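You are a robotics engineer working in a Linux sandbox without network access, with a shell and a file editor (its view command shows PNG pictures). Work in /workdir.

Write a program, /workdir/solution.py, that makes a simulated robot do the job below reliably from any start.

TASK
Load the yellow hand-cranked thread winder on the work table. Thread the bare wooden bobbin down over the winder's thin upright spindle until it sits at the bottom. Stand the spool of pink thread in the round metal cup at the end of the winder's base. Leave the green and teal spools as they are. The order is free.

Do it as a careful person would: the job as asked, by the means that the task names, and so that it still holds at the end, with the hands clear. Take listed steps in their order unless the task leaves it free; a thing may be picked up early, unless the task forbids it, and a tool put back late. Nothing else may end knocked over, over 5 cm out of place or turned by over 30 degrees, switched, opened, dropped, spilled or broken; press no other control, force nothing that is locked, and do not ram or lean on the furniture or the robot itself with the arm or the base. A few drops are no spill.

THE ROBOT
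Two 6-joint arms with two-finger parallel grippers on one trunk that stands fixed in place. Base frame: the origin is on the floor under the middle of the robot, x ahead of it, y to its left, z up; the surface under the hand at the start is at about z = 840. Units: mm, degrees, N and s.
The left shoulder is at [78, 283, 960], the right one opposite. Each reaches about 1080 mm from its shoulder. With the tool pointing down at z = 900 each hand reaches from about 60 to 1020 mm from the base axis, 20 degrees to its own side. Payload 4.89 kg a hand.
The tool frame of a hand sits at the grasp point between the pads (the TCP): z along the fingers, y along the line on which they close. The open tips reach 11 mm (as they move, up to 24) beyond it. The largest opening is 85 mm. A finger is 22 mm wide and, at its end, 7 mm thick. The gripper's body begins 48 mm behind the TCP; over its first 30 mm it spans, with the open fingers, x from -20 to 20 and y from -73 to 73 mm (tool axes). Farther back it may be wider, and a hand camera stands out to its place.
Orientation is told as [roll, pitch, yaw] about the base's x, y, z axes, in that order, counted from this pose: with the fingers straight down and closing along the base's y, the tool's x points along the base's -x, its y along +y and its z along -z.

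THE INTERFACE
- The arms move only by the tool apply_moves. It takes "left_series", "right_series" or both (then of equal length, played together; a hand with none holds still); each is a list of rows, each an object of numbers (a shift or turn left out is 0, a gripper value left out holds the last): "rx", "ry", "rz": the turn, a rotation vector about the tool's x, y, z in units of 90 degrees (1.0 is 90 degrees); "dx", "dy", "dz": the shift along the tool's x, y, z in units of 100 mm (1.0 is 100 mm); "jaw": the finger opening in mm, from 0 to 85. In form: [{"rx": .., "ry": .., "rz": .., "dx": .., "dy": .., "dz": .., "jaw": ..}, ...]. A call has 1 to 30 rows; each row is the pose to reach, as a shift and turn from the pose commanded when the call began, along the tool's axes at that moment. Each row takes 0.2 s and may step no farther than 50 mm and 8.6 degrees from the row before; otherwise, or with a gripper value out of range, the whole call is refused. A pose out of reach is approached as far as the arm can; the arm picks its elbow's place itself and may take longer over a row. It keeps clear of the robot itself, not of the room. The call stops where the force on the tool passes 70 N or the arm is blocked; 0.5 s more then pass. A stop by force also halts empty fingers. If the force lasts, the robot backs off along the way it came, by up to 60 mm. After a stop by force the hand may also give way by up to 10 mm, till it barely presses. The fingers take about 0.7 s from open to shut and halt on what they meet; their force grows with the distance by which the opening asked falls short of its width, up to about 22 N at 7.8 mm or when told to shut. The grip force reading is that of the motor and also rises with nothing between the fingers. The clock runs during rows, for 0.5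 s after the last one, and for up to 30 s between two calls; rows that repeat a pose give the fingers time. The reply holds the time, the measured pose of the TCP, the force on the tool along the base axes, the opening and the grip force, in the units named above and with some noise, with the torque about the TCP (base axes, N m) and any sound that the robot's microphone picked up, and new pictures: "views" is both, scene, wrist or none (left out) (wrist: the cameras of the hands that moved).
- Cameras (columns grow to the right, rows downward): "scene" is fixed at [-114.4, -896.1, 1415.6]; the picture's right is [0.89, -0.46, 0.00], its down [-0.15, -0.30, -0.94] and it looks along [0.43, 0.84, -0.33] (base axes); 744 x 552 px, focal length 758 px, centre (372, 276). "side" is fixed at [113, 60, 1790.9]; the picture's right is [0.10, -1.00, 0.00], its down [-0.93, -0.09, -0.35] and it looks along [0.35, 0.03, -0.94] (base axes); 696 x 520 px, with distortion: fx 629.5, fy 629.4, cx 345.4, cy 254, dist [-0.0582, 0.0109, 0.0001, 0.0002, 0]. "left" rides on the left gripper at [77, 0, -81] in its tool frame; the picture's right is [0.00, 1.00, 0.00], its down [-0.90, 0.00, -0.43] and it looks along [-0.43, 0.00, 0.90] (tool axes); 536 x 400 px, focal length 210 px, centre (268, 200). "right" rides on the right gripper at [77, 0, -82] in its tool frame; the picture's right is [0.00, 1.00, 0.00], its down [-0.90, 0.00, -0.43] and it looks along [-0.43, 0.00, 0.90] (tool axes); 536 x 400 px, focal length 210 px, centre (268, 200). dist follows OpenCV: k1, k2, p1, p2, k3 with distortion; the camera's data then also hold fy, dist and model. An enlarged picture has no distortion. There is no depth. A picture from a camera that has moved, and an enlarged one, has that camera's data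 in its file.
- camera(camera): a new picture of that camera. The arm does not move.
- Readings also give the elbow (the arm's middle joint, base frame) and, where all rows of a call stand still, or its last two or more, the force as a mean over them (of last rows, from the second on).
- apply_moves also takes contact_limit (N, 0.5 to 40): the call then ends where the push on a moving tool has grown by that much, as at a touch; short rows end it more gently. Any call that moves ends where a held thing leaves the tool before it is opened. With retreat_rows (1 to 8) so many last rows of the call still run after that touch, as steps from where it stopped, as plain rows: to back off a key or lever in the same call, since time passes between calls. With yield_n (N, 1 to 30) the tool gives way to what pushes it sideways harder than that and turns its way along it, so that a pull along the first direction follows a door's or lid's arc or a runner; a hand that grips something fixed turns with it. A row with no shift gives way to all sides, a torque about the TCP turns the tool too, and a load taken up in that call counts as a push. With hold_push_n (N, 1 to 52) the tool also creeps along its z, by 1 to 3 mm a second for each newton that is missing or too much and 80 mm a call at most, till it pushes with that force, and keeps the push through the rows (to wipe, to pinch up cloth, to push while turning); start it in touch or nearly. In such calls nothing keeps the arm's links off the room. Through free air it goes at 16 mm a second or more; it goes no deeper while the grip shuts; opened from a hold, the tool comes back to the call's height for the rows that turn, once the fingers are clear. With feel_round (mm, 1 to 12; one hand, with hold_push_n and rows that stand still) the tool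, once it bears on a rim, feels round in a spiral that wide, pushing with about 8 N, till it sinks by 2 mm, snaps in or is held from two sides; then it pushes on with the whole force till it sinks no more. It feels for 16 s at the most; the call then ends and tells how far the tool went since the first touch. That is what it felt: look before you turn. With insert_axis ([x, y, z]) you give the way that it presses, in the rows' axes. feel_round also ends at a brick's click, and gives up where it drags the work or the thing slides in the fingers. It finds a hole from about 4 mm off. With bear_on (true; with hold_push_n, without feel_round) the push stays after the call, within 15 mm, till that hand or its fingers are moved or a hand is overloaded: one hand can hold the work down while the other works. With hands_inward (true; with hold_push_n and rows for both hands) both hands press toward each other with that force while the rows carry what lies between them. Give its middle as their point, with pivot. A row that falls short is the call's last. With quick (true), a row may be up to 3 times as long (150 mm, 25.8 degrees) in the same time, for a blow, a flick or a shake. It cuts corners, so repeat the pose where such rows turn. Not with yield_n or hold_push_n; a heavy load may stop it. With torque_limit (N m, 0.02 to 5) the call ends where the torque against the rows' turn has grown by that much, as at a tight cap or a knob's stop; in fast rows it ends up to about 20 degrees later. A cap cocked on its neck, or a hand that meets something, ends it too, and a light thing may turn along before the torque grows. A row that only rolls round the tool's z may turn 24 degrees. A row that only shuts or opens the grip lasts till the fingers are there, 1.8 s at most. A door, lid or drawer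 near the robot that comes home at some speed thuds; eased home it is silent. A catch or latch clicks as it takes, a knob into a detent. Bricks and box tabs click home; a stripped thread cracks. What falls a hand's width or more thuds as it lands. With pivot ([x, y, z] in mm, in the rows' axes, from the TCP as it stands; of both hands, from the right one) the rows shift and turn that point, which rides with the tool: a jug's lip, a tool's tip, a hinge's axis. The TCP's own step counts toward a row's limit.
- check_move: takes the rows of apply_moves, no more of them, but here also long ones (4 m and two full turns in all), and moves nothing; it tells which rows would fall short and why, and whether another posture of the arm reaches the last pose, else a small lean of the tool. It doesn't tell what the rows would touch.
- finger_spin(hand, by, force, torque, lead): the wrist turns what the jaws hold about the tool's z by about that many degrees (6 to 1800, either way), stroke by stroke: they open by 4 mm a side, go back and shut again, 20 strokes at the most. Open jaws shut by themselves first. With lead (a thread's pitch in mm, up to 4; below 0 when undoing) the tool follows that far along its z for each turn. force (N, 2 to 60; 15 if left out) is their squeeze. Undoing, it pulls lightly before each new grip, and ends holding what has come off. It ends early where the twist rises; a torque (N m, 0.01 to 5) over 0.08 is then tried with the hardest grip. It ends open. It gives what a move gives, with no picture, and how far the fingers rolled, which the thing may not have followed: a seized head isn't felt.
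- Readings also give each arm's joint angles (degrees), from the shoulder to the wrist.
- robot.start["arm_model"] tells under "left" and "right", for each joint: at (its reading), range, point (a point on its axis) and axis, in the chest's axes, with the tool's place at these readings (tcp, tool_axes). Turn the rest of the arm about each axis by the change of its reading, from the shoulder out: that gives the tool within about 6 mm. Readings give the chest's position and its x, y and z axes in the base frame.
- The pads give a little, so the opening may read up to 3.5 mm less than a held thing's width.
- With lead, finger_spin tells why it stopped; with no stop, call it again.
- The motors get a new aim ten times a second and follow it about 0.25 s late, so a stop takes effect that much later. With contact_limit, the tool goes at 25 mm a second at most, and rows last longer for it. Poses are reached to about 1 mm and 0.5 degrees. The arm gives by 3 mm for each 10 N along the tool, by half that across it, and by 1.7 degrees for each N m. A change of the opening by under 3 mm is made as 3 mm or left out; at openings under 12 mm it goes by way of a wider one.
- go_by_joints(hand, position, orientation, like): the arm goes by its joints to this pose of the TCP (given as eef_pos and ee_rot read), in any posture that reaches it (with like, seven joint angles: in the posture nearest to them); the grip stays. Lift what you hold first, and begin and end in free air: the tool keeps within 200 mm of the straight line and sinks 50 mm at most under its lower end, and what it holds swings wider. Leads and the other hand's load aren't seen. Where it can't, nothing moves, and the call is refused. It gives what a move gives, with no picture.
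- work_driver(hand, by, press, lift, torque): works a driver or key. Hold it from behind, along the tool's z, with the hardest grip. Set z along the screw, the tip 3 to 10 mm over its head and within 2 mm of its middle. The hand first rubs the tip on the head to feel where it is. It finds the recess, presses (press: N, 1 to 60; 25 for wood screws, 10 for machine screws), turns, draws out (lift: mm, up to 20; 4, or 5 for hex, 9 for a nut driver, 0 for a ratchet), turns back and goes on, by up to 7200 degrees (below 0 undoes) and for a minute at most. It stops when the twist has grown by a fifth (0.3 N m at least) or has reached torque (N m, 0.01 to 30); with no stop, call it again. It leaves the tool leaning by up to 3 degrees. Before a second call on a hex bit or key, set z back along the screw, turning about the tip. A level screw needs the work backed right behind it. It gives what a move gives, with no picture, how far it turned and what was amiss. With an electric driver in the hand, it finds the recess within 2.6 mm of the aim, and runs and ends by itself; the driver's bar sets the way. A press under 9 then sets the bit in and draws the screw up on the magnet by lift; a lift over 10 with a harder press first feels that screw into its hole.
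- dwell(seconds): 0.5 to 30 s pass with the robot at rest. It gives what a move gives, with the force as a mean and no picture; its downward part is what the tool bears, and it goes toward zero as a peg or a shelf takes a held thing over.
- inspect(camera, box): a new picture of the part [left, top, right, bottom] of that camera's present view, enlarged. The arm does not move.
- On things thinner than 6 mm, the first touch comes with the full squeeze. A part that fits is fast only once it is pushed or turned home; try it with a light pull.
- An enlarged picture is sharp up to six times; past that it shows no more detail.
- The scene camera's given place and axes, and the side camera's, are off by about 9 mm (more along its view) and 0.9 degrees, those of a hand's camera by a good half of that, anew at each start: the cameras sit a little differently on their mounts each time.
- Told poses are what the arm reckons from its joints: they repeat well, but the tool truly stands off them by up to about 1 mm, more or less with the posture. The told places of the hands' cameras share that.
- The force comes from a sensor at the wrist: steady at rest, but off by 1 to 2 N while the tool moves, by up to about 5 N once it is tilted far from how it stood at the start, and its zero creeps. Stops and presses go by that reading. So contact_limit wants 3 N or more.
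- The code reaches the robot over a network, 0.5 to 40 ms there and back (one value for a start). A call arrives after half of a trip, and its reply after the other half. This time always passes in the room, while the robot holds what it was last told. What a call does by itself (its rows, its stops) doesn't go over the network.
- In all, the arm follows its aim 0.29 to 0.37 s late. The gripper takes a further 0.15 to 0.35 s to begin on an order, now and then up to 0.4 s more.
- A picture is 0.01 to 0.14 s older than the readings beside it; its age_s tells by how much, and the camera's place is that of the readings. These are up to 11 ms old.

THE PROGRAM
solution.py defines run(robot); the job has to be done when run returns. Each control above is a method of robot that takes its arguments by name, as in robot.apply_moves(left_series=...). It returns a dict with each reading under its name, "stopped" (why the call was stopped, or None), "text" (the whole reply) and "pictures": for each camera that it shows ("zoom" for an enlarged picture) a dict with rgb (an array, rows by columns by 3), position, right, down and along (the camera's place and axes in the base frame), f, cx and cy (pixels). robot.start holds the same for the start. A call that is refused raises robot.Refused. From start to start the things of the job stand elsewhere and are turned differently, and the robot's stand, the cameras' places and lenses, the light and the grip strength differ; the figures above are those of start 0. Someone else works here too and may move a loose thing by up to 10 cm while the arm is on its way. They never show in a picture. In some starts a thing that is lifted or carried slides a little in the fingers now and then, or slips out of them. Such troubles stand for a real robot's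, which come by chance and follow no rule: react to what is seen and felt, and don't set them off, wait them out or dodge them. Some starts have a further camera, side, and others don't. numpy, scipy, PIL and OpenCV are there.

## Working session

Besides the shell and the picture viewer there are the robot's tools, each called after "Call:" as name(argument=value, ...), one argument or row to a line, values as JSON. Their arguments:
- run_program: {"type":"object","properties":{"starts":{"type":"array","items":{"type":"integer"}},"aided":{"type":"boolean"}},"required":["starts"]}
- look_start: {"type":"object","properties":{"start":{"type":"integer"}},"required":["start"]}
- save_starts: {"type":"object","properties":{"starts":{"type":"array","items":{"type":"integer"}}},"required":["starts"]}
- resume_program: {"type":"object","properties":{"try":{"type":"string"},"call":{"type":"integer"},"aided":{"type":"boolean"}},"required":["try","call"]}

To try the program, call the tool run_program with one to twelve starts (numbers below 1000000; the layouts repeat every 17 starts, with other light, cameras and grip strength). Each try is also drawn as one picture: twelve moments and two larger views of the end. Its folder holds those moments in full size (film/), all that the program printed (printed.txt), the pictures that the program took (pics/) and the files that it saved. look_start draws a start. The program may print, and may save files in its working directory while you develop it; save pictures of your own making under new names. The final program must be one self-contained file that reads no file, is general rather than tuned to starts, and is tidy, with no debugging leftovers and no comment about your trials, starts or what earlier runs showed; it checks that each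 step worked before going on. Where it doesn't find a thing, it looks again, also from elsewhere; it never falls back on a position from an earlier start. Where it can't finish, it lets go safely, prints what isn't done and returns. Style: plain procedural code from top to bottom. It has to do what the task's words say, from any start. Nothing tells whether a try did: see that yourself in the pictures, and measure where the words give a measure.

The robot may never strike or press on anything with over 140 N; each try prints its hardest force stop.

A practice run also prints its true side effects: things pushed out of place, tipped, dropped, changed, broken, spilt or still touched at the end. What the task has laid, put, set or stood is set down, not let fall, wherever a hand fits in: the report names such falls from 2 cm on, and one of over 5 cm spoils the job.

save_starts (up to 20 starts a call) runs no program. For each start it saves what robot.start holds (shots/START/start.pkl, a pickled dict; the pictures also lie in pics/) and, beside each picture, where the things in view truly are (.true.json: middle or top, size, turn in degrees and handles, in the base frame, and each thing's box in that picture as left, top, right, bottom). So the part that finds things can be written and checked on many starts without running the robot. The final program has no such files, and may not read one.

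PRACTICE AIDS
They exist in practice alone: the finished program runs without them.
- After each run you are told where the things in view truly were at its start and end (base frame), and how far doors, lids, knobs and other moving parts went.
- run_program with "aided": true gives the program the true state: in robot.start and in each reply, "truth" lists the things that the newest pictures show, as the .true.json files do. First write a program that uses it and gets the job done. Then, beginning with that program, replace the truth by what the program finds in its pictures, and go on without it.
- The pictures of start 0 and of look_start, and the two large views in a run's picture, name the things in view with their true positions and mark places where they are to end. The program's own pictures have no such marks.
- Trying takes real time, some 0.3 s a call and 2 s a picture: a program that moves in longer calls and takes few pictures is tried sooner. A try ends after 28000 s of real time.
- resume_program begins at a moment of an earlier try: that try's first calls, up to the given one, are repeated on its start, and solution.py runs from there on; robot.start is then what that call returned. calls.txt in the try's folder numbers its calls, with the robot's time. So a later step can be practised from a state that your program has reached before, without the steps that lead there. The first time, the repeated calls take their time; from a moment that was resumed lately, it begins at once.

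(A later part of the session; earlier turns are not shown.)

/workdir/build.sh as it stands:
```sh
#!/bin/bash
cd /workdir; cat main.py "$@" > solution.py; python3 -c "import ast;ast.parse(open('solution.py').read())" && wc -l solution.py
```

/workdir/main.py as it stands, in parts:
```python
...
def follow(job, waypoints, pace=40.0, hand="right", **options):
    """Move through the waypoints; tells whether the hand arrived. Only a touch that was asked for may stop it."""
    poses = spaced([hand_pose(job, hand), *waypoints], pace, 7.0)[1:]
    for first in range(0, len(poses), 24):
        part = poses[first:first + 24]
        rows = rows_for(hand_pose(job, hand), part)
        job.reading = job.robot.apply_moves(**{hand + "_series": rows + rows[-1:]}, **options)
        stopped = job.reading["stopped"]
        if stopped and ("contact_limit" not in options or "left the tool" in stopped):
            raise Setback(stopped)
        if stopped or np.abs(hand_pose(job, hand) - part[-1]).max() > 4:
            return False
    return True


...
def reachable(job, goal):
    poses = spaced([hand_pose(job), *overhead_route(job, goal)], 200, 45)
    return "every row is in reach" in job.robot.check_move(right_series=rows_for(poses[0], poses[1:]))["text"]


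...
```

View /workdir/runs/011_start110/film.png

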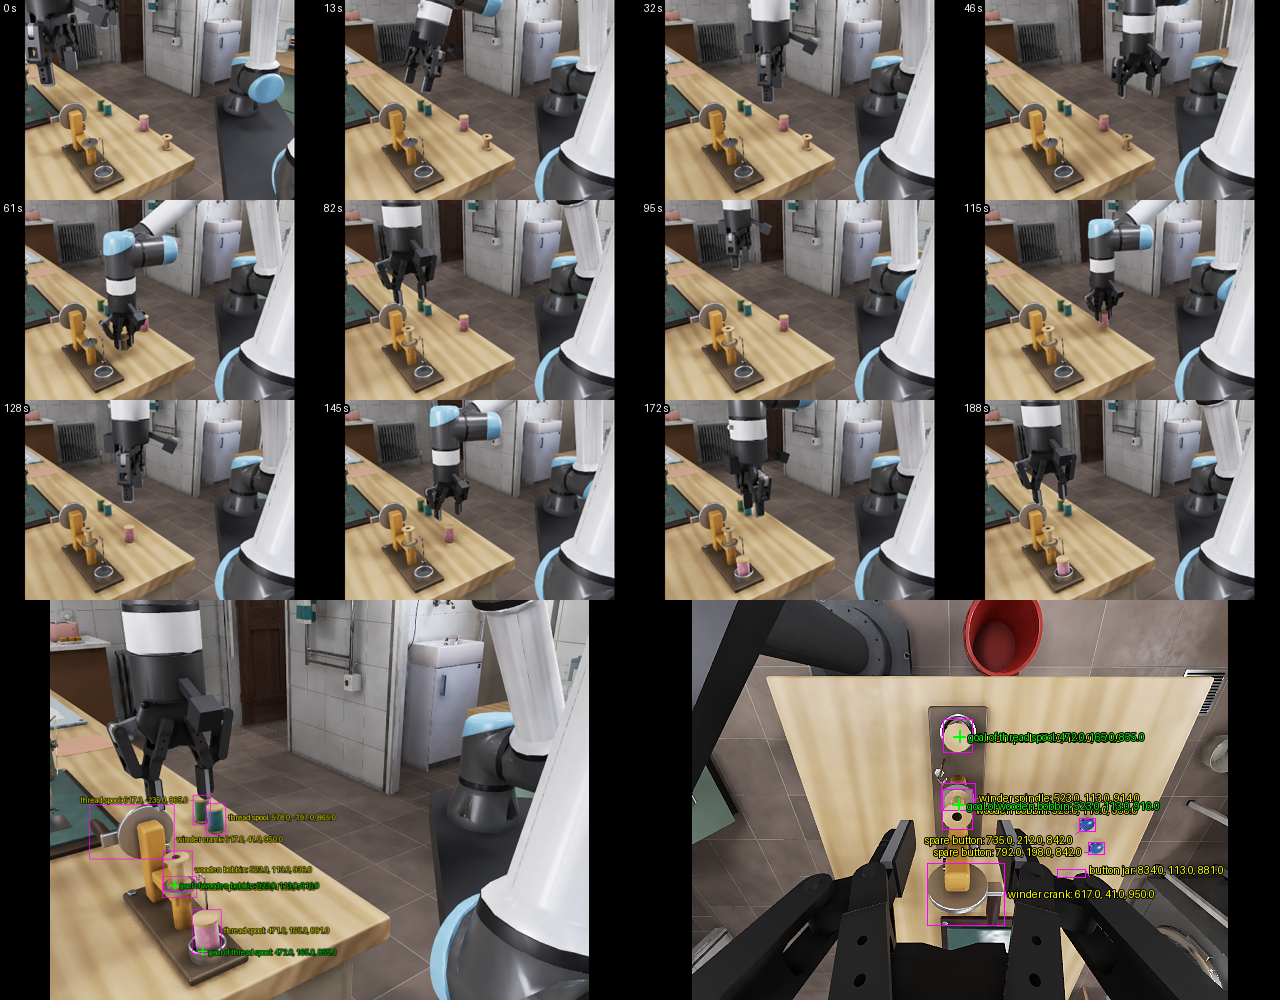

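Call:
run_program(
  starts=[112,113,114,115,116,5003,70021,123456,314159,654321,888888,999983],
  aided=false,
)

```text
start 112: the program ran to its end; ended at 195 s after 124 calls; force stops 0; side effects: none; picture: runs/012_start112/film.png
truly, at the start (base frame, mm): wooden bobbin middle [374.0, 87.0, 860.0], turned 69.0 degrees; winder spindle top [488.0, 78.0, 916.0], turned -45.0 degrees; thread spool middle [494.0, -115.0, 865.0], turned -143.0 degrees; winder spool cup top [436.0, 129.0, 855.0], turned -45.0 degrees; winder spindle middle [488.0, 78.0, 914.0], turned to -0.0 degrees (shut 0.0, open 360.0); winder crank middle [582.0, 6.0, 950.0], turned to -0.0 degrees (shut 0.0, open 360.0); spare button middle [700.0, 177.0, 842.0], turned 155.0 degrees; thread spool middle [598.0, -215.0, 865.0], turned 135.0 degrees; spare button middle [757.0, 163.0, 842.0], turned 135.0 degrees; thread spool middle [637.0, -254.0, 865.0], turned 135.0 degrees; button jar lid middle [799.0, 78.0, 919.0], turned -55.0 degrees; presser foot middle [847.0, -163.0, 1060.0], slid to 0.0 (shut 0.0, open 25.0); button jar middle [799.0, 78.0, 881.0], turned -55.0 degrees
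truly, at the end (base frame, mm): wooden bobbin middle [487.0, 78.0, 936.0], turned 128.0 degrees; winder spindle top [488.0, 78.0, 916.0], turned -45.0 degrees; thread spool middle [436.0, 130.0, 881.0], turned -153.0 degrees; winder spool cup top [436.0, 129.0, 855.0], turned -45.0 degrees; winder spindle middle [488.0, 78.0, 914.0], turned to -0.2 degrees (shut 0.0, open 360.0); winder crank middle [582.0, 6.0, 950.0], turned to -0.1 degrees (shut 0.0, open 360.0); spare button middle [700.0, 177.0, 842.0], turned 155.0 degrees; button jar lid middle [799.0, 78.0, 919.0], turned -55.0 degrees; spare button middle [757.0, 163.0, 842.0], turned 135.0 degrees; button jar middle [799.0, 78.0, 881.0], turned -55.0 degrees; thread spool middle [598.0, -215.0, 865.0], turned 135.0 degrees; thread spool middle [637.0, -254.0, 865.0], turned 135.0 degrees
truly, parts that move: winder spindle turns from 0 (shut) to 360 (open) degrees: -0 at the start, -0.2 to -0 on the way, -0.2 at the end; winder crank turns from 0 (shut) to 360 (open) degrees: -0 at the start, -0.1 to -0 on the way, -0.1 at the end; presser foot slides from 0 (shut) to 25 (open) mm: 0 at the start, 0 to 0 on the way, 0 at the end; needle bar slides from 0 (shut) to 22 (open) mm: 0 at the start, 0 to 0 on the way, 0 at the end; work table thread top drawer slides from 0 (shut) to 350 (open) mm: 0 at the start, 0 to 0 on the way, 0 at the end
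The pink spool: stopped in row 14 (right hand): the held thing left the tool; the commanded pose is now the measured one
The winder is loaded.

start 113: the program ran to its end; ended at 155 s after 98 calls; force stops 0; side effects: none; picture: runs/012_start113/film.png
truly, at the start (base frame, mm): wooden bobbin middle [301.0, -25.0, 860.0], turned -138.0 degrees; winder spindle top [488.0, 78.0, 916.0], turned -45.0 degrees; thread spool middle [406.0, -130.0, 865.0], turned -71.0 degrees; winder spool cup top [436.0, 129.0, 855.0], turned -45.0 degrees; winder spindle middle [488.0, 78.0, 914.0], turned to -0.0 degrees (shut 0.0, open 360.0); winder crank middle [582.0, 6.0, 950.0], turned to -0.0 degrees (shut 0.0, open 360.0); spare button middle [700.0, 177.0, 842.0], turned 155.0 degrees; thread spool middle [580.0, -233.0, 865.0], turned 135.0 degrees; button jar lid middle [799.0, 78.0, 919.0], turned -55.0 degrees; thread spool middle [619.0, -272.0, 865.0], turned 135.0 degrees; spare button middle [757.0, 163.0, 842.0], turned 135.0 degrees; button jar middle [799.0, 78.0, 881.0], turned -55.0 degrees
truly, at the end (base frame, mm): wooden bobbin middle [488.0, 78.0, 936.0], turned -158.0 degrees; winder spindle top [488.0, 78.0, 916.0], turned -45.0 degrees; thread spool middle [436.0, 130.0, 881.0], turned -78.0 degrees; winder spool cup top [436.0, 129.0, 855.0], turned -45.0 degrees; winder spindle middle [488.0, 78.0, 914.0], turned to -0.1 degrees (shut 0.0, open 360.0); winder crank middle [582.0, 6.0, 950.0], turned to -0.0 degrees (shut 0.0, open 360.0); spare button middle [700.0, 177.0, 842.0], turned 155.0 degrees; button jar lid middle [799.0, 78.0, 919.0], turned -55.0 degrees; spare button middle [757.0, 163.0, 842.0],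 turned 135.0 degrees; button jar middle [799.0, 78.0, 881.0], turned -55.0 degrees; thread spool middle [580.0, -233.0, 865.0], turned 135.0 degrees
truly, parts that move: winder spindle turns from 0 (shut) to 360 (open) degrees: -0 at the start, -0.1 to -0 on the way, -0.1 at the end; winder crank turns from 0 (shut) to 360 (open) degrees: -0 at the start, -0 to -0 on the way, -0 at the end; presser foot slides from 0 (shut) to 25 (open) mm: 0 at the start, 0 to 0 on the way, 0 at the end; needle bar slides from 0 (shut) to 22 (open) mm: 0 at the start, 0 to 0 on the way, 0 at the end; work table thread top drawer slides from 0 (shut) to 350 (open) mm: 0 at the start, 0 to 0 on the way, 0 at the end
The winder is loaded.

start 114: the program ran to its end; ended at 148 s after 98 calls; force stops 0; side effects: none; picture: runs/012_start114/film.png
truly, at the start (base frame, mm): wooden bobbin middle [323.0, 155.0, 860.0], turned 48.0 degrees; winder spindle top [488.0, 148.0, 916.0], turned -45.0 degrees; thread spool middle [436.0, -36.0, 865.0], turned 158.0 degrees; winder spool cup top [436.0, 200.0, 855.0], turned -45.0 degrees; winder crank middle [582.0, 77.0, 950.0], turned to -0.0 degrees (shut 0.0, open 360.0); thread spool middle [578.0, -165.0, 865.0], turned 135.0 degrees; thread spool middle [617.0, -204.0, 865.0], turned 135.0 degrees; presser foot middle [847.0, -92.0, 1060.0], slid to 0.0 (shut 0.0, open 25.0); needle bar middle [832.0, -107.0, 955.0], slid to 0.0 (shut 0.0, open 22.0); winder spindle middle [488.0, 148.0, 914.0], turned to -0.0 degrees (shut 0.0, open 360.0); button jar lid middle [799.0, 148.0, 919.0], turned -55.0 degrees
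truly, at the end (base frame, mm): wooden bobbin middle [489.0, 148.0, 936.0], turned 48.0 degrees; winder spindle top [488.0, 148.0, 916.0], turned -45.0 degrees; thread spool middle [437.0, 200.0, 881.0], turned 159.0 degrees; winder spool cup top [436.0, 200.0, 855.0], turned -45.0 degrees; winder spindle middle [488.0, 148.0, 914.0], turned to -0.0 degrees (shut 0.0, open 360.0); winder crank middle [582.0, 77.0, 950.0], turned to -0.0 degrees (shut 0.0, open 360.0); spare button middle [700.0, 247.0, 842.0], turned 155.0 degrees; button jar lid middle [799.0, 148.0, 919.0], turned -55.0 degrees; spare button middle [757.0, 233.0, 842.0], turned 135.0 degrees; button jar middle [799.0, 148.0, 881.0], turned -55.0 degrees; thread spool middle [578.0, -165.0, 865.0], turned 135.0 degrees
truly, parts that move: winder crank turns from 0 (shut) to 360 (open) degrees: -0 at the start, -0 to -0 on the way, -0 at the end; presser foot slides from 0 (shut) to 25 (open) mm: 0 at the start, 0 to 0 on the way, 0 at the end; needle bar slides from 0 (shut) to 22 (open) mm: 0 at the start, 0 to 0 on the way, 0 at the end; winder spindle turns from 0 (shut) to 360 (open) degrees: -0 at the start, -0 to -0 on the way, -0 at the end; work table thread top drawer slides from 0 (shut) to 350 (open) mm: 0 at the start, 0 to 0 on the way, 0 at the end
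The winder is loaded.

start 115: the program ran to its end; ended at 154 s after 98 calls; force stops 0; side effects: none; picture: runs/012_start115/film.png
truly, at the start (base frame, mm): wooden bobbin middle [287.0, 30.0, 860.0], turned 38.0 degrees; winder spindle top [488.0, 78.0, 916.0], turned -45.0 degrees; thread spool middle [449.0, -156.0, 865.0], turned -100.0 degrees; winder spool cup top [436.0, 129.0, 855.0], turned -45.0 degrees; winder spindle middle [488.0, 78.0, 914.0], turned to -0.0 degrees (shut 0.0, open 360.0); thread spool middle [529.0, -218.0, 865.0], turned 135.0 degrees; thread spool middle [568.0, -257.0, 865.0], turned 135.0 degrees; winder crank middle [582.0, 6.0, 950.0], turned to -0.0 degrees (shut 0.0, open 360.0); presser foot middle [847.0, -163.0, 1060.0], slid to 0.0 (shut 0.0, open 25.0); needle bar middle [832.0, -178.0, 955.0], slid to 0.0 (shut 0.0, open 22.0); spare button middle [700.0, 177.0, 842.0], turned 155.0 degrees; button jar lid middle [799.0, 78.0, 919.0], turned -55.0 degrees; spare button middle [757.0, 163.0, 842.0], turned 135.0 degrees
truly, at the end (base frame, mm): wooden bobbin middle [489.0, 78.0, 936.0], turned 36.0 degrees; winder spindle top [488.0, 78.0, 916.0], turned -45.0 degrees; thread spool middle [436.0, 130.0, 881.0], turned -100.0 degrees; winder spool cup top [436.0, 129.0, 855.0], turned -45.0 degrees; winder spindle middle [488.0, 78.0, 914.0], turned to -0.6 degrees (shut 0.0, open 360.0); winder crank middle [582.0, 6.0, 950.0], turned to -0.2 degrees (shut 0.0, open 360.0); spare button middle [700.0, 177.0, 842.0], turned 155.0 degrees; button jar lid middle [799.0, 78.0, 919.0], turned -55.0 degrees; spare button middle [757.0, 163.0, 842.0], turned 135.0 degrees; thread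 spool middle [529.0, -218.0, 865.0], turned 135.0 degrees; button jar middle [799.0, 78.0, 881.0], turned -55.0 degrees; thread spool middle [568.0, -257.0, 865.0], turned 135.0 degrees
truly, parts that move: winder spindle turns from 0 (shut) to 360 (open) degrees: -0 at the start, -0.6 to -0 on the way, -0.6 at the end; winder crank turns from 0 (shut) to 360 (open) degrees: -0 at the start, -0.2 to -0 on the way, -0.2 at the end; presser foot slides from 0 (shut) to 25 (open) mm: 0 at the start, 0 to 0 on the way, 0 at the end; needle bar slides from 0 (shut) to 22 (open) mm: 0 at the start, 0 to 0 on the way, 0 at the end; work table thread top drawer slides from 0 (shut) to 350 (open) mm: 0 at the start, 0 to 0 on the way, 0 at the end
The winder is loaded.

start 116: the program ran to its end; ended at 150 s after 98 calls; force stops 0; side effects: none; picture: runs/012_start116/film.png
truly, at the start (base frame, mm): wooden bobbin middle [316.0, 25.0, 860.0], turned -164.0 degrees; winder spindle top [488.0, 78.0, 916.0], turned -45.0 degrees; thread spool middle [445.0, -150.0, 865.0], turned -88.0 degrees; winder spool cup top [436.0, 129.0, 855.0], turned -45.0 degrees; winder crank middle [582.0, 6.0, 950.0], turned to -0.0 degrees (shut 0.0, open 360.0); thread spool middle [590.0, -223.0, 865.0], turned 135.0 degrees; winder spindle middle [488.0, 78.0, 914.0], turned to -0.0 degrees (shut 0.0, open 360.0); thread spool middle [629.0, -262.0, 865.0], turned 135.0 degrees; presser foot middle [847.0, -163.0, 1060.0], slid to 0.0 (shut 0.0, open 25.0); needle bar middle [832.0, -178.0, 955.0], slid to 0.0 (shut 0.0, open 22.0); spare button middle [700.0, 177.0, 842.0], turned 155.0 degrees; spare button middle [757.0, 163.0, 842.0], turned 135.0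 degrees; button jar lid middle [799.0, 78.0, 919.0], turned -55.0 degrees; button jar middle [799.0, 78.0, 881.0], turned -55.0 degrees
truly, at the end (base frame, mm): wooden bobbin middle [487.0, 78.0, 936.0], turned -157.0 degrees; winder spindle top [488.0, 78.0, 916.0], turned -45.0 degrees; thread spool middle [435.0, 130.0, 881.0], turned -88.0 degrees; winder spool cup top [436.0, 129.0, 855.0], turned -45.0 degrees; winder spindle middle [488.0, 78.0, 914.0], turned to -0.7 degrees (shut 0.0, open 360.0); winder crank middle [582.0, 6.0, 950.0], turned to -0.2 degrees (shut 0.0, open 360.0); spare button middle [700.0, 177.0, 842.0], turned 155.0 degrees; button jar lid middle [799.0, 78.0, 919.0], turned -55.0 degrees; spare button middle [757.0, 163.0, 842.0], turned 135.0 degrees; button jar middle [799.0, 78.0, 881.0], turned -55.0 degrees; thread spool middle [590.0, -223.0, 865.0], turned 135.0 degrees
truly, parts that move: winder crank turns from 0 (shut) to 360 (open) degrees: -0 at the start, -0.2 to -0 on the way, -0.2 at the end; winder spindle turns from 0 (shut) to 360 (open) degrees: -0 at the start, -0.7 to -0 on the way, -0.7 at the end; presser foot slides from 0 (shut) to 25 (open) mm: 0 at the start, 0 to 0 on the way, 0 at the end; needle bar slides from 0 (shut) to 22 (open) mm: 0 at the start, 0 to 0 on the way, 0 at the end; work table thread top drawer slides from 0 (shut) to 350 (open) mm: 0 at the start, 0 to 0 on the way, 0 at the end
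The winder is loaded.

start 5003: the program ran to its end; ended at 161 s after 98 calls; force stops 0; side effects: none; picture: runs/012_start5003/film.png
truly, at the start (base frame, mm): wooden bobbin middle [363.0, -21.0, 860.0], turned 45.0 degrees; winder spindle top [488.0, 78.0, 916.0], turned -45.0 degrees; thread spool middle [460.0, -127.0, 865.0], turned 4.0 degrees; winder spool cup top [436.0, 129.0, 855.0], turned -45.0 degrees; winder spindle middle [488.0, 78.0, 914.0], turned to -0.0 degrees (shut 0.0, open 360.0); winder crank middle [582.0, 6.0, 950.0], turned to -0.0 degrees (shut 0.0, open 360.0); spare button middle [700.0, 177.0, 842.0], turned 155.0 degrees; thread spool middle [527.0, -286.0, 865.0], turned 135.0 degrees; button jar lid middle [799.0, 78.0, 919.0], turned -55.0 degrees; spare button middle [757.0, 163.0, 842.0], turned 135.0 degrees; thread spool middle [566.0, -325.0, 865.0], turned 135.0 degrees; presser foot middle [847.0, -163.0, 1060.0], slid to 0.0 (shut 0.0, open 25.0); button jar middle [799.0, 78.0, 881.0], turned -55.0 degrees
truly, at the end (base frame, mm): wooden bobbin middle [487.0, 78.0, 936.0], turned 44.0 degrees; winder spindle top [488.0, 78.0, 916.0], turned -45.0 degrees; thread spool middle [435.0, 131.0, 881.0], turned 3.0 degrees; winder spool cup top [436.0, 129.0, 855.0], turned -45.0 degrees; winder spindle middle [488.0, 78.0, 914.0], turned to -0.2 degrees (shut 0.0, open 360.0); winder crank middle [582.0, 6.0, 950.0], turned to -0.1 degrees (shut 0.0, open 360.0); spare button middle [700.0, 177.0, 842.0], turned 155.0 degrees; button jar lid middle [799.0, 78.0, 919.0], turned -55.0 degrees; spare button middle [757.0, 163.0, 842.0], turned 135.0 degrees; button jar middle [799.0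, 78.0, 881.0], turned -55.0 degrees; thread spool middle [527.0, -286.0, 865.0], turned 135.0 degrees
truly, parts that move: winder spindle turns from 0 (shut) to 360 (open) degrees: -0 at the start, -0.2 to -0 on the way, -0.2 at the end; winder crank turns from 0 (shut) to 360 (open) degrees: -0 at the start, -0.1 to -0 on the way, -0.1 at the end; presser foot slides from 0 (shut) to 25 (open) mm: 0 at the start, 0 to 0 on the way, 0 at the end; needle bar slides from 0 (shut) to 22 (open) mm: 0 at the start, 0 to 0 on the way, 0 at the end; work table thread top drawer slides from 0 (shut) to 350 (open) mm: 0 at the start, 0 to 0 on the way, 0 at the end
The winder is loaded.

start 70021: the program ran to its end; ended at 187 s after 110 calls; force stops 0; side effects: none; picture: runs/012_start70021/film.png
truly, at the start (base frame, mm): wooden bobbin middle [344.0, -55.0, 860.0], turned 149.0 degrees; winder spindle top [523.0, 42.0, 916.0], turned -45.0 degrees; thread spool middle [509.0, -98.0, 865.0], turned 105.0 degrees; winder spool cup top [472.0, 94.0, 855.0], turned -45.0 degrees; winder spindle middle [523.0, 42.0, 914.0], turned to -0.0 degrees (shut 0.0, open 360.0); winder crank middle [617.0, -29.0, 950.0], turned to -0.0 degrees (shut 0.0, open 360.0); thread spool middle [638.0, -246.0, 865.0], turned 135.0 degrees; thread spool middle [677.0, -285.0, 865.0], turned 135.0 degrees; presser foot middle [882.0, -198.0, 1060.0], slid to 0.0 (shut 0.0, open 25.0)
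truly, at the end (base frame, mm): wooden bobbin middle [524.0, 43.0, 936.0], turned 153.0 degrees; winder spindle top [523.0, 42.0, 916.0], turned -45.0 degrees; thread spool middle [472.0, 97.0, 881.0], turned 59.0 degrees; winder spool cup top [472.0, 94.0, 855.0], turned -45.0 degrees; winder spindle middle [523.0, 42.0, 914.0], turned to -0.4 degrees (shut 0.0, open 360.0); winder crank middle [617.0, -29.0, 950.0], turned to -0.1 degrees (shut 0.0, open 360.0); spare button middle [735.0, 141.0, 842.0], turned 155.0 degrees; button jar lid middle [834.0, 42.0, 919.0], turned -55.0 degrees; spare button middle [792.0, 127.0, 842.0], turned 135.0 degrees; button jar middle [834.0, 42.0, 881.0], turned -55.0 degrees; thread spool middle [638.0, -246.0, 865.0], turned 135.0 degrees; thread spool middle [677.0, -285.0, 865.0], turned 135.0 degrees
truly, parts that move: winder spindle turns from 0 (shut) to 360 (open) degrees: -0 at the start, -0.4 to -0 on the way, -0.4 at the end; winder crank turns from 0 (shut) to 360 (open) degrees: -0 at the start, -0.1 to -0 on the way, -0.1 at the end; presser foot slides from 0 (shut) to 25 (open) mm: 0 at the start, 0 to 0 on the way, 0 at the end
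The winder is loaded.

start 123456: the program ran to its end; ended at 176 s after 117 calls; force stops 0; side effects: none; picture: runs/012_start123456/film.png
truly, at the start (base frame, mm): wooden bobbin middle [226.0, 17.0, 860.0], turned -78.0 degrees; winder spindle top [453.0, 113.0, 916.0], turned -45.0 degrees; thread spool middle [426.0, -114.0, 865.0], turned 84.0 degrees; winder spool cup top [401.0, 165.0, 855.0], turned -45.0 degrees; winder crank middle [547.0, 41.0, 950.0], turned to -0.0 degrees (shut 0.0, open 360.0); thread spool middle [486.0, -175.0, 865.0], turned 135.0 degrees; winder spindle middle [453.0, 113.0, 914.0], turned to -0.0 degrees (shut 0.0, open 360.0); spare button middle [665.0, 212.0, 842.0], turned 155.0 degrees; thread spool middle [525.0, -214.0, 865.0], turned 135.0 degrees; spare button middle [721.0, 198.0, 842.0], turned 135.0 degrees; button jar lid middle [764.0, 113.0, 919.0], turned -55.0 degrees; presser foot middle [811.0, -128.0, 1060.0], slid to 0.0 (shut 0.0, open 25.0); button jar middle [764.0, 113.0, 881.0], turned -55.0 degrees; needle bar middle [796.0, -143.0, 955.0], slid to 0.0 (shut 0.0, open 22.0)
truly, at the end (base frame, mm): wooden bobbin middle [453.0, 113.0, 936.0], turned -70.0 degrees; winder spindle top [453.0, 113.0, 916.0], turned -45.0 degrees; thread spool middle [400.0, 165.0, 881.0], turned 84.0 degrees; winder spool cup top [401.0, 165.0, 855.0], turned -45.0 degrees; winder spindle middle [453.0, 113.0, 914.0], turned to 1.5 degrees (shut 0.0, open 360.0); winder crank middle [547.0, 41.0, 950.0], turned to 0.5 degrees (shut 0.0, open 360.0); spare button middle [665.0, 212.0, 842.0], turned 155.0 degrees; button jar lid middle [764.0, 113.0, 919.0], turned -55.0 degrees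; spare button middle [721.0, 198.0, 842.0], turned 135.0 degrees; thread spool middle [486.0, -175.0, 865.0], turned 135.0 degrees; button jar middle [764.0, 113.0, 881.0], turned -55.0 degrees; thread spool middle [525.0, -214.0, 865.0], turned 135.0 degrees
truly, parts that move: winder crank turns from 0 (shut) to 360 (open) degrees: -0 at the start, -0 to 0.5 on the way, 0.5 at the end; winder spindle turns from 0 (shut) to 360 (open) degrees: -0 at the start, -0 to 1.5 on the way, 1.5 at the end; presser foot slides from 0 (shut) to 25 (open) mm: 0 at the start, 0 to 0 on the way, 0 at the end; needle bar slides from 0 (shut) to 22 (open) mm: 0 at the start, 0 to 0 on the way, 0 at the end; work table thread top drawer slides from 0 (shut) to 350 (open) mm: 0 at the start, 0 to 0 on the way, 0 at the end
The wooden bobbin: it is no longer where it was seen
The winder is loaded.

start 314159: the program ran to its end; ended at 231 s after 150 calls; force stops 0; side effects: none; picture: runs/012_start314159/film.png
truly, at the start (base frame, mm): wooden bobbin middle [294.0, 24.0, 860.0], turned -156.0 degrees; winder spindle top [523.0, 113.0, 916.0], turned -45.0 degrees; thread spool middle [478.0, -82.0, 865.0], turned -9.0 degrees; winder spool cup top [472.0, 165.0, 855.0], turned -45.0 degrees; winder crank middle [617.0, 41.0, 950.0], turned to -0.0 degrees (shut 0.0, open 360.0); thread spool middle [634.0, -179.0, 865.0], turned 135.0 degrees; thread spool middle [673.0, -218.0, 865.0], turned 135.0 degrees; winder spindle middle [523.0, 113.0, 914.0], turned to -0.0 degrees (shut 0.0, open 360.0); presser foot middle [882.0, -128.0, 1060.0], slid to 0.0 (shut 0.0, open 25.0); needle bar middle [867.0, -143.0, 955.0], slid to 0.0 (shut 0.0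, open 22.0)
truly, at the end (base frame, mm): wooden bobbin middle [523.0, 113.0, 936.0], turned -158.0 degrees; winder spindle top [523.0, 113.0, 916.0], turned -45.0 degrees; thread spool middle [472.0, 165.0, 881.0], turned -11.0 degrees; winder spool cup top [472.0, 165.0, 855.0], turned -45.0 degrees; winder spindle middle [523.0, 113.0, 914.0], turned to -0.9 degrees (shut 0.0, open 360.0); winder crank middle [617.0, 41.0, 950.0], turned to -0.3 degrees (shut 0.0, open 360.0); spare button middle [735.0, 212.0, 842.0], turned 155.0 degrees; spare button middle [792.0, 198.0, 842.0], turned 135.0 degrees; button jar middle [834.0, 113.0, 881.0], turned -55.0 degrees; thread spool middle [634.0, -179.0, 865.0], turned 135.0 degrees; thread spool middle [673.0, -218.0, 865.0], turned 135.0 degrees
truly, parts that move: winder crank turns from 0 (shut) to 360 (open) degrees: -0 at the start, -0.3 to -0 on the way, -0.3 at the end; winder spindle turns from 0 (shut) to 360 (open) degrees: -0 at the start, -0.9 to -0 on the way, -0.9 at the end; presser foot slides from 0 (shut) to 25 (open) mm: 0 at the start, 0 to 0 on the way, 0 at the end; needle bar slides from 0 (shut) to 22 (open) mm: 0 at the start, 0 to 0 on the way, 0 at the end; work table thread top drawer slides from 0 (shut) to 350 (open) mm: 0 at the start, 0 to 0 on the way, 0 at the end
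The pink spool: stopped in row 10 (right hand): the held thing left the tool; the commanded pose is now the measured one
The pink spool: stopped in row 7 (right hand): the held thing left the tool; the commanded pose is now the measured one
The winder is loaded.

start 654321: the program ran to its end; ended at 186 s after 117 calls; force stops 0; side effects: none; picture: runs/012_start654321/film.png
truly, at the start (base frame, mm): wooden bobbin middle [334.0, -5.0, 860.0], turned 148.0 degrees; winder spindle top [523.0, 113.0, 916.0], turned -45.0 degrees; thread spool middle [424.0, -107.0, 865.0], turned 76.0 degrees; winder spool cup top [472.0, 165.0, 855.0], turned -45.0 degrees; winder crank middle [617.0, 41.0, 950.0], turned to -0.0 degrees (shut 0.0, open 360.0); thread spool middle [578.0, -197.0, 865.0], turned 135.0 degrees; winder spindle middle [523.0, 113.0, 914.0], turned to -0.0 degrees (shut 0.0, open 360.0); thread spool middle [617.0, -235.0, 865.0], turned 135.0 degrees; spare button middle [735.0, 212.0, 842.0], turned 155.0 degrees
truly, at the end (base frame, mm): wooden bobbin middle [524.0, 114.0, 936.0], turned 157.0 degrees; winder spindle top [523.0, 113.0, 916.0], turned -45.0 degrees; thread spool middle [472.0, 166.0, 881.0], turned 70.0 degrees; winder spool cup top [472.0, 165.0, 855.0], turned -45.0 degrees; winder spindle middle [523.0, 113.0, 914.0], turned to 0.4 degrees (shut 0.0, open 360.0); winder crank middle [617.0, 41.0, 950.0], turned to 0.1 degrees (shut 0.0, open 360.0); spare button middle [735.0, 212.0, 842.0], turned 155.0 degrees; button jar lid middle [834.0, 113.0, 919.0], turned -55.0 degrees; spare button middle [792.0, 198.0, 842.0], turned 135.0 degrees; button jar middle [834.0, 113.0, 881.0], turned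 -55.0 degrees; thread spool middle [578.0, -197.0, 865.0], turned 135.0 degrees; thread spool middle [617.0, -235.0, 865.0], turned 135.0 degrees
truly, parts that move: winder crank turns from 0 (shut) to 360 (open) degrees: -0 at the start, -0 to 0.1 on the way, 0.1 at the end; winder spindle turns from 0 (shut) to 360 (open) degrees: -0 at the start, -0 to 0.4 on the way, 0.4 at the end; presser foot slides from 0 (shut) to 25 (open) mm: 0 at the start, 0 to 0 on the way, 0 at the end; needle bar slides from 0 (shut) to 22 (open) mm: 0 at the start, 0 to 0 on the way, 0 at the end; work table thread top drawer slides from 0 (shut) to 350 (open) mm: 0 at the start, 0 to 0 on the way, 0 at the end
The pink spool: it is no longer where it was seen
The winder is loaded.

start 888888: the program ran to its end; ended at 149 s after 98 calls; force stops 0; side effects: none; picture: runs/012_start888888/film.png
truly, at the start (base frame, mm): wooden bobbin middle [378.0, -64.0, 860.0], turned 3.0 degrees; winder spindle top [523.0, 42.0, 916.0], turned -45.0 degrees; thread spool middle [466.0, -103.0, 865.0], turned -92.0 degrees; winder spool cup top [472.0, 94.0, 855.0], turned -45.0 degrees; winder crank middle [617.0, -29.0, 950.0], turned to -0.0 degrees (shut 0.0, open 360.0); thread spool middle [618.0, -266.0, 865.0], turned 135.0 degrees; thread spool middle [657.0, -305.0, 865.0], turned 135.0 degrees; winder spindle middle [523.0, 42.0, 914.0], turned to -0.0 degrees (shut 0.0, open 360.0); presser foot middle [882.0, -198.0, 1060.0], slid to 0.0 (shut 0.0, open 25.0); needle bar middle [867.0, -214.0, 955.0], slid to 0.0 (shut 0.0, open 22.0); spare button middle [735.0, 141.0, 842.0], turned 155.0 degrees
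truly, at the end (base frame, mm): wooden bobbin middle [524.0, 43.0, 936.0], turned 2.0 degrees; winder spindle top [523.0, 42.0, 916.0], turned -45.0 degrees; thread spool middle [472.0, 96.0, 881.0], turned -93.0 degrees; winder spool cup top [472.0, 94.0, 855.0], turned -45.0 degrees; winder spindle middle [523.0, 42.0, 914.0], turned to -0.0 degrees (shut 0.0, open 360.0); winder crank middle [617.0, -29.0, 950.0], turned to -0.0 degrees (shut 0.0, open 360.0); spare button middle [735.0, 141.0, 842.0], turned 155.0 degrees; button jar lid middle [834.0, 42.0, 919.0], turned -55.0 degrees; spare button middle [792.0, 127.0, 842.0], turned 135.0 degrees; button jar middle [834.0, 42.0, 881.0], turned -55.0 degrees; thread spool middle [618.0, -266.0, 865.0], turned 135.0 degrees
truly, parts that move: winder crank turns from 0 (shut) to 360 (open) degrees: -0 at the start, -0 to -0 on the way, -0 at the end; winder spindle turns from 0 (shut) to 360 (open) degrees: -0 at the start, -0 to -0 on the way, -0 at the end; presser foot slides from 0 (shut) to 25 (open) mm: 0 at the start, 0 to 0 on the way, 0 at the end; needle bar slides from 0 (shut) to 22 (open) mm: 0 at the start, 0 to 0 on the way, 0 at the end; work table thread top drawer slides from 0 (shut) to 350 (open) mm: 0 at the start, 0 to 0 on the way, 0 at the end
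The winder is loaded.

start 999983: the program ran to its end; ended at 221 s after 143 calls; force stops 0; side effects: none; picture: runs/012_start999983/film.png
truly, at the start (base frame, mm): wooden bobbin middle [378.0, -64.0, 860.0], turned 3.0 degrees; winder spindle top [523.0, 42.0, 916.0], turned -45.0 degrees; thread spool middle [466.0, -103.0, 865.0], turned -92.0 degrees; winder spool cup top [472.0, 94.0, 855.0], turned -45.0 degrees; winder crank middle [617.0, -29.0, 950.0], turned to -0.0 degrees (shut 0.0, open 360.0); thread spool middle [618.0, -266.0, 865.0], turned 135.0 degrees; winder spindle middle [523.0, 42.0, 914.0], turned to -0.0 degrees (shut 0.0, open 360.0); thread spool middle [657.0, -305.0, 865.0], turned 135.0 degrees; presser foot middle [882.0, -198.0, 1060.0], slid to 0.0 (shut 0.0, open 25.0); needle bar middle [867.0, -214.0, 955.0], slid to 0.0 (shut 0.0, open 22.0); spare button middle [735.0, 141.0, 842.0], turned 155.0 degrees; button jar lid middle [834.0, 42.0, 919.0], turned -55.0 degrees
truly, at the end (base frame, mm): wooden bobbin middle [523.0, 43.0, 936.0], turned 22.0 degrees; winder spindle top [523.0, 42.0, 916.0], turned -45.0 degrees; thread spool middle [471.0, 96.0, 881.0], turned -83.0 degrees; winder spool cup top [472.0, 94.0, 855.0], turned -45.0 degrees; winder spindle middle [523.0, 42.0, 914.0], turned to 0.3 degrees (shut 0.0, open 360.0); winder crank middle [617.0, -29.0, 950.0], turned to 0.1 degrees (shut 0.0, open 360.0); spare button middle [735.0, 141.0, 842.0], turned 155.0 degrees; button jar lid middle [834.0, 42.0, 919.0], turned -55.0 degrees; spare button middle [792.0, 127.0, 842.0], turned 135.0 degrees; button jar middle [834.0, 42.0, 881.0], turned -55.0 degrees; thread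 spool middle [618.0, -266.0, 865.0], turned 135.0 degrees
truly, parts that move: winder crank turns from 0 (shut) to 360 (open) degrees: -0 at the start, -0 to 0.1 on the way, 0.1 at the end; winder spindle turns from 0 (shut) to 360 (open) degrees: -0 at the start, -0 to 0.4 on the way, 0.3 at the end; presser foot slides from 0 (shut) to 25 (open) mm: 0 at the start, 0 to 0 on the way, 0 at the end; needle bar slides from 0 (shut) to 22 (open) mm: 0 at the start, 0 to 0 on the way, 0 at the end; work table thread top drawer slides from 0 (shut) to 350 (open) mm: 0 at the start, 0 to 0 on the way, 0 at the end
The wooden bobbin: it is no longer where it was seen
The pink spool: stopped in row 11 (right hand): the held thing left the tool; the commanded pose is now the measured one
The winder is loaded.
```

```bash
cd /workdir && for r in 011_start109 012_start70021 011_start107; do echo == $r; awk '{printf "%s ", substr($0,1,0)}' /dev/null; cat runs/$r/calls.txt | cut -c1-60 | awk '{print $1,$2,$3,$4}' | tr '\n' ';' | sed 's/apply_moves/m/g; s/inspect/I/g; s/check_move/c/g' | cut -c1-1800; echo; done
```

```text
== 011_start109
1 1.9 s m;2 3.8 s m;3 3.8 s I;4 4.0 s I;5 5.6 s m;6 5.6 s I;7 9.1 s m;8 9.1 s I;9 12.1 s m;10 12.1 s I;11 15.6 s m;12 15.6 s I;13 19.8 s m;14 19.8 s I;15 22.7 s m;16 22.7 s I;17 24.5 s m;18 24.5 s I;19 25.6 s m;20 26.7 s m;21 29.4 s m;22 29.4 s I;23 31.4 s m;24 31.4 s I;25 33.9 s m;26 33.9 s I;27 36.0 s m;28 36.0 s I;29 39.9 s m;30 39.9 s I;31 43.7 s m;32 43.7 s I;33 45.0 s c;34 46.5 s m;35 48.4 s m;36 49.4 s m;37 49.4 s I;38 52.8 s m;39 52.8 s I;40 54.5 s m;41 56.1 s m;42 56.2 s I;43 59.2 s m;44 59.2 s I;45 63.5 s m;46 63.5 s I;47 65.3 s m;48 67.6 s m;49 69.1 s m;50 70.7 s m;51 71.8 s m;52 75.8 s m;53 75.8 s I;54 79.7 s m;55 79.7 s I;56 81.7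 s m;57 83.3 s m;58 86.0 s m;59 86.0 s I;60 88.1 s m;61 88.1 s I;62 90.5 s m;63 90.5 s I;64 92.6 s m;65 92.6 s I;66 96.6 s m;67 96.6 s I;68 100.4 s m;69 100.4 s I;70 101.4 s c;71 102.9 s m;72 105.5 s m;73 106.6 s m;74 106.6 s I;75 109.9 s m;76 109.9 s I;77 111.6 s m;78 113.2 s m;79 113.3 s I;80 117.8 s m;81 117.8 s I;82 121.1 s m;83 121.1 s I;84 122.8 s m;85 124.6 s m;86 126.2 s m;87 126.2 s I;88 128.0 s m;89 129.7 s m;90 131.4 s m;91 131.4 s I;92 133.1 s m;93 134.9 s m;94 136.5 s m;95 136.5 s I;96 138.2 s m;97 140.0 s m;98 141.6 s m;99 141.6 s I;100 143.3 s m;101 145.6 s m;102 147.0 s m;103 149.1 s m;104 150.1 s m;105 154.2 s m;106 154.2 s I;107 158.0 s m;108 158.0 s I;109 159.9 s m;110 163.8 s m;111 163.8 s I;112 167.6 s m;113 167.6 s I;114 169.7 s m;

== 012_start70021
1 2.9 s m;2 5.4 s m;3 5.4 s I;4 5.7 s I;5 7.0 s m;6 7.0 s I;7 10.6 s m;8 10.7 s I;9 13.6 s m;10 13.6 s I;11 17.2 s m;12 17.2 s I;13 21.4 s m;14 21.4 s I;15 24.4 s m;16 24.4 s I;17 26.0 s m;18 26.0 s I;19 27.2 s m;20 28.3 s m;21 31.0 s m;22 31.0 s I;23 33.1 s m;24 33.1 s I;25 35.6 s m;26 35.6 s I;27 37.7 s m;28 37.7 s I;29 50.8 s m;30 50.8 s I;31 54.7 s m;32 54.7 s I;33 55.9 s c;34 57.5 s m;35 59.4 s m;36 60.5 s m;37 60.5 s I;38 63.9 s m;39 63.9 s I;40 66.3 s m;41 68.0 s m;42 68.0 s I;43 71.3 s m;44 71.3 s I;45 75.5 s m;46 75.5 s I;47 77.3 s m;48 79.6 s m;49 81.1 s m;50 82.8 s m;51 83.9 s m;52 87.9 s m;53 87.9 s I;54 91.8 s m;55 91.8 s I;56 94.0 s m;57 95.7 s m;58 98.4 s m;59 98.4 s I;60 100.5 s m;61 100.5 s I;62 103.0 s m;63 103.0 s I;64 105.1 s m;65 105.1 s I;66 116.7 s m;67 116.7 s I;68 120.6 s m;69 120.6 s I;70 121.7 s c;71 123.3 s m;72 126.4 s m;73 127.5 s m;74 127.5 s I;75 130.9 s m;76 130.9 s I;77 132.7 s m;78 134.4 s m;79 134.4 s I;80 138.4 s m;81 138.4 s I;82 141.6 s m;83 141.6 s I;84 143.5 s m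;85 145.3 s m;86 147.0 s m;87 147.0 s I;88 148.8 s m;89 150.6 s m;90 152.3 s m;91 152.3 s I;92 154.1 s m;93 155.8 s m;94 157.5 s m;95 157.5 s I;96 159.4 s m;97 161.7 s m;98 163.2 s m;99 165.2 s m;100 166.3 s m;101 170.4 s m;102 170.4 s I;103 174.3 s m;104 174.3 s I;105 176.7 s m;106 180.5 s m;107 180.5 s I;108 184.4 s m;109 184.4 s I;110 187.1 s m;

== 011_start107
1 2.4 s m;2 4.8 s m;3 4.8 s I;4 5.1 s I;5 6.4 s m;6 6.4 s I;7 9.9 s m;8 9.9 s I;9 12.8 s m;10 12.8 s I;11 16.3 s m;12 16.4 s I;13 20.5 s m;14 20.5 s I;15 23.4 s m;16 23.4 s I;17 24.9 s m;18 24.9 s I;19 26.0 s m;20 27.0 s m;21 29.6 s m;22 29.7 s I;23 31.7 s m;24 31.7 s I;25 34.1 s m;26 34.1 s I;27 36.1 s m;28 36.2 s I;29 40.0 s m;30 40.0 s I;31 43.8 s m;32 43.9 s I;33 45.1 s c;34 46.5 s m;35 48.5 s m;36 49.5 s m;37 49.5 s I;38 52.8 s m;39 52.8 s I;40 54.5 s m;41 56.1 s m;42 56.1 s I;43 58.7 s m;44 58.7 s I;45 62.9 s m;46 62.9 s I;47 64.7 s m;48 67.0 s m;49 68.4 s m;50 70.0 s m;51 71.0 s m;52 74.8 s m;53 74.8 s I;54 78.6 s m;55 78.7 s I;56 80.7 s m;57 82.3 s m;58 84.9 s m;59 84.9 s I;60 87.0 s m;61 87.0 s I;62 89.4 s m;63 89.4 s I;64 91.4 s m;65 91.4 s I;66 95.2 s m;67 95.3 s I;68 99.1 s m;69 99.1 s I;70 100.1 s c;71 101.5 s m;72 103.5 s m;73 104.6 s m;74 104.6 s I;75 107.9 s m;76 107.9 s I;77 109.6 s m;78 111.2 s m;79 111.2 s I;80 115.5 s m;81 115.5 s I;82 118.5 s m;83 118.6 s I;84 120.2 s m;85 122.4 s m;86 123.8 s m;87 125.8 s m;88 126.8 s m;89 130.6 s m;90 130.7 s I;91 134.5 s m;92 134.5 s I;93 136.3 s m;94 140.1 s m;95 140.1 s I;96 143.9 s m;97 143.9 s I;98 146.0 s m;
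```

```bash
cd /workdir && ./build.sh hooks.py && cat off.py | head -60
```

```text
922 solution.py
"""offline helpers"""
import json,glob,re,cv2,numpy as np,importlib
from main import *
np.set_printoptions(precision=2,suppress=True,linewidth=220)
def picfile(run,n): return sorted(glob.glob(f'{run}/pics/*_zoom.png'))[n-1]
def mount_of(run):
    l=[l for l in open(run+'/log.txt') if l.startswith('measure_winder origin')][-1]
    a=[np.array(x.split(),float) for x in re.findall(r'\[([^\]]*)\]',l)]
    return SimpleNamespace(origin=a[0],frame=frame_along(UP,a[1]),mount=a[2],obstacles=[],held=None,yaw=-45)
def view_of(run,n,mount=None):
    f=picfile(run,n); p=json.load(open(f[:-4]+'.json')); p['rgb']=cv2.imread(f)[...,::-1]
    return make_view(p,mount_of(run).mount if mount is None else mount)
def draw(view,thing,im=None,col=(0,255,0)):
    im=np.ascontiguousarray(view['rgb'].astype(np.uint8)) if im is None else im
    for u in project(view,outline(thing.shape,thing.centre,thing.axis,view['place'],64)[0]): cv2.circle(im,(int(u[0]*8),int(u[1]*8)),6,col,-1,cv2.LINE_AA,3)
    return im
def sheet(ims,out='v/a.png',cols=3,s=1.0):
    ims=[cv2.resize(np.ascontiguousarray(i).astype(np.uint8),None,fx=s,fy=s,interpolation=cv2.INTER_AREA) for i in ims]
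    while len(ims)%cols: ims.append(ims[0]*0)
    cv2.imwrite(out,np.vstack([np.hstack(ims[i:i+cols]) for i in range(0,len(ims),cols)])[...,::-1])
def show(t): return f"{t.centre} ax {t.axis} m {t.match:.2f}"
```

Call:
run_program(
  starts=[109,70021],
  aided=true,
)

```text
start 109: the program ran to its end; ended at 149 s after 98 calls; force stops 0; side effects: none; picture: runs/013_start109/film.png
truly, at the start (base frame, mm): wooden bobbin middle [345.0, 150.0, 860.0], turned 8.0 degrees; winder spindle top [488.0, 148.0, 916.0], turned -45.0 degrees; thread spool middle [496.0, -45.0, 865.0], turned 124.0 degrees; winder spool cup top [436.0, 200.0, 855.0], turned -45.0 degrees; winder crank middle [582.0, 77.0, 950.0], turned to -0.0 degrees (shut 0.0, open 360.0); winder spindle middle [488.0, 148.0, 914.0], turned to -0.0 degrees (shut 0.0, open 360.0); thread spool middle [609.0, -134.0, 865.0], turned 135.0 degrees; thread spool middle [648.0, -173.0, 865.0], turned 135.0 degrees; spare button middle [700.0, 247.0, 842.0], turned 155.0 degrees; presser foot middle [847.0, -92.0, 1060.0], slid to 0.0 (shut 0.0, open 25.0); spare button middle [757.0, 233.0, 842.0], turned 135.0 degrees; needle bar middle [832.0, -107.0, 955.0], slid to 0.0 (shut 0.0, open 22.0)
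truly, at the end (base frame, mm): wooden bobbin middle [487.0, 148.0, 936.0], turned 13.0 degrees; winder spindle top [488.0, 148.0, 916.0], turned -45.0 degrees; thread spool middle [436.0, 201.0, 881.0], turned 124.0 degrees; winder spool cup top [436.0, 200.0, 855.0], turned -45.0 degrees; winder spindle middle [488.0, 148.0, 914.0], turned to 0.7 degrees (shut 0.0, open 360.0); winder crank middle [582.0, 77.0, 950.0], turned to 0.2 degrees (shut 0.0, open 360.0); spare button middle [700.0, 247.0, 842.0], turned 155.0 degrees; spare button middle [757.0, 233.0, 842.0], turned 135.0 degrees; button jar middle [799.0, 148.0, 881.0], turned -55.0 degrees; thread spool middle [609.0, -134.0, 865.0], turned 135.0 degrees; thread spool middle [648.0, -173.0, 865.0], turned 135.0 degrees
truly, parts that move: winder crank turns from 0 (shut) to 360 (open) degrees: -0 at the start, -0 to 0.2 on the way, 0.2 at the end; winder spindle turns from 0 (shut) to 360 (open) degrees: -0 at the start, -0 to 0.7 on the way, 0.7 at the end; presser foot slides from 0 (shut) to 25 (open) mm: 0 at the start, 0 to 0 on the way, 0 at the end; needle bar slides from 0 (shut) to 22 (open) mm: 0 at the start, 0 to 0 on the way, 0 at the end; work table thread top drawer slides from 0 (shut) to 350 (open) mm: 0 at the start, 0 to 0 on the way, 0 at the end
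The winder is loaded.

start 70021: the program ran to its end; ended at 201 s after 133 calls; force stops 0; side effects: none; picture: runs/013_start70021/film.png
truly, at the start (base frame, mm): wooden bobbin middle [344.0, -55.0, 860.0], turned 149.0 degrees; winder spindle top [523.0, 42.0, 916.0], turned -45.0 degrees; thread spool middle [509.0, -98.0, 865.0], turned 105.0 degrees; winder spool cup top [472.0, 94.0, 855.0], turned -45.0 degrees; winder spindle middle [523.0, 42.0, 914.0], turned to -0.0 degrees (shut 0.0, open 360.0); winder crank middle [617.0, -29.0, 950.0], turned to -0.0 degrees (shut 0.0, open 360.0); thread spool middle [638.0, -246.0, 865.0], turned 135.0 degrees; thread spool middle [677.0, -285.0, 865.0], turned 135.0 degrees; presser foot middle [882.0, -198.0, 1060.0], slid to 0.0 (shut 0.0, open 25.0)
truly, at the end (base frame, mm): wooden bobbin middle [524.0, 43.0, 936.0], turned 155.0 degrees; winder spindle top [523.0, 42.0, 916.0], turned -45.0 degrees; thread spool middle [473.0, 92.0, 881.0], turned 99.0 degrees; winder spool cup top [472.0, 94.0, 855.0], turned -45.0 degrees; winder spindle middle [523.0, 42.0, 914.0], turned to -0.7 degrees (shut 0.0, open 360.0); winder crank middle [617.0, -29.0, 950.0], turned to -0.2 degrees (shut 0.0, open 360.0); spare button middle [735.0, 141.0, 842.0], turned 155.0 degrees; button jar lid middle [834.0, 42.0, 919.0], turned -55.0 degrees; spare button middle [792.0, 127.0, 842.0], turned 135.0 degrees; button jar middle [834.0, 42.0, 881.0], turned -55.0 degrees; thread spool middle [638.0, -246.0, 865.0], turned 135.0 degrees; thread spool middle [677.0, -285.0, 865.0], turned 135.0 degrees
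truly, parts that move: winder spindle turns from 0 (shut) to 360 (open) degrees: -0 at the start, -0.7 to -0 on the way, -0.7 at the end; winder crank turns from 0 (shut) to 360 (open) degrees: -0 at the start, -0.2 to -0 on the way, -0.2 at the end; presser foot slides from 0 (shut) to 25 (open) mm: 0 at the start, 0 to 0 on the way, 0 at the end
The pink spool: it is no longer where it was seen
The winder is loaded.
```

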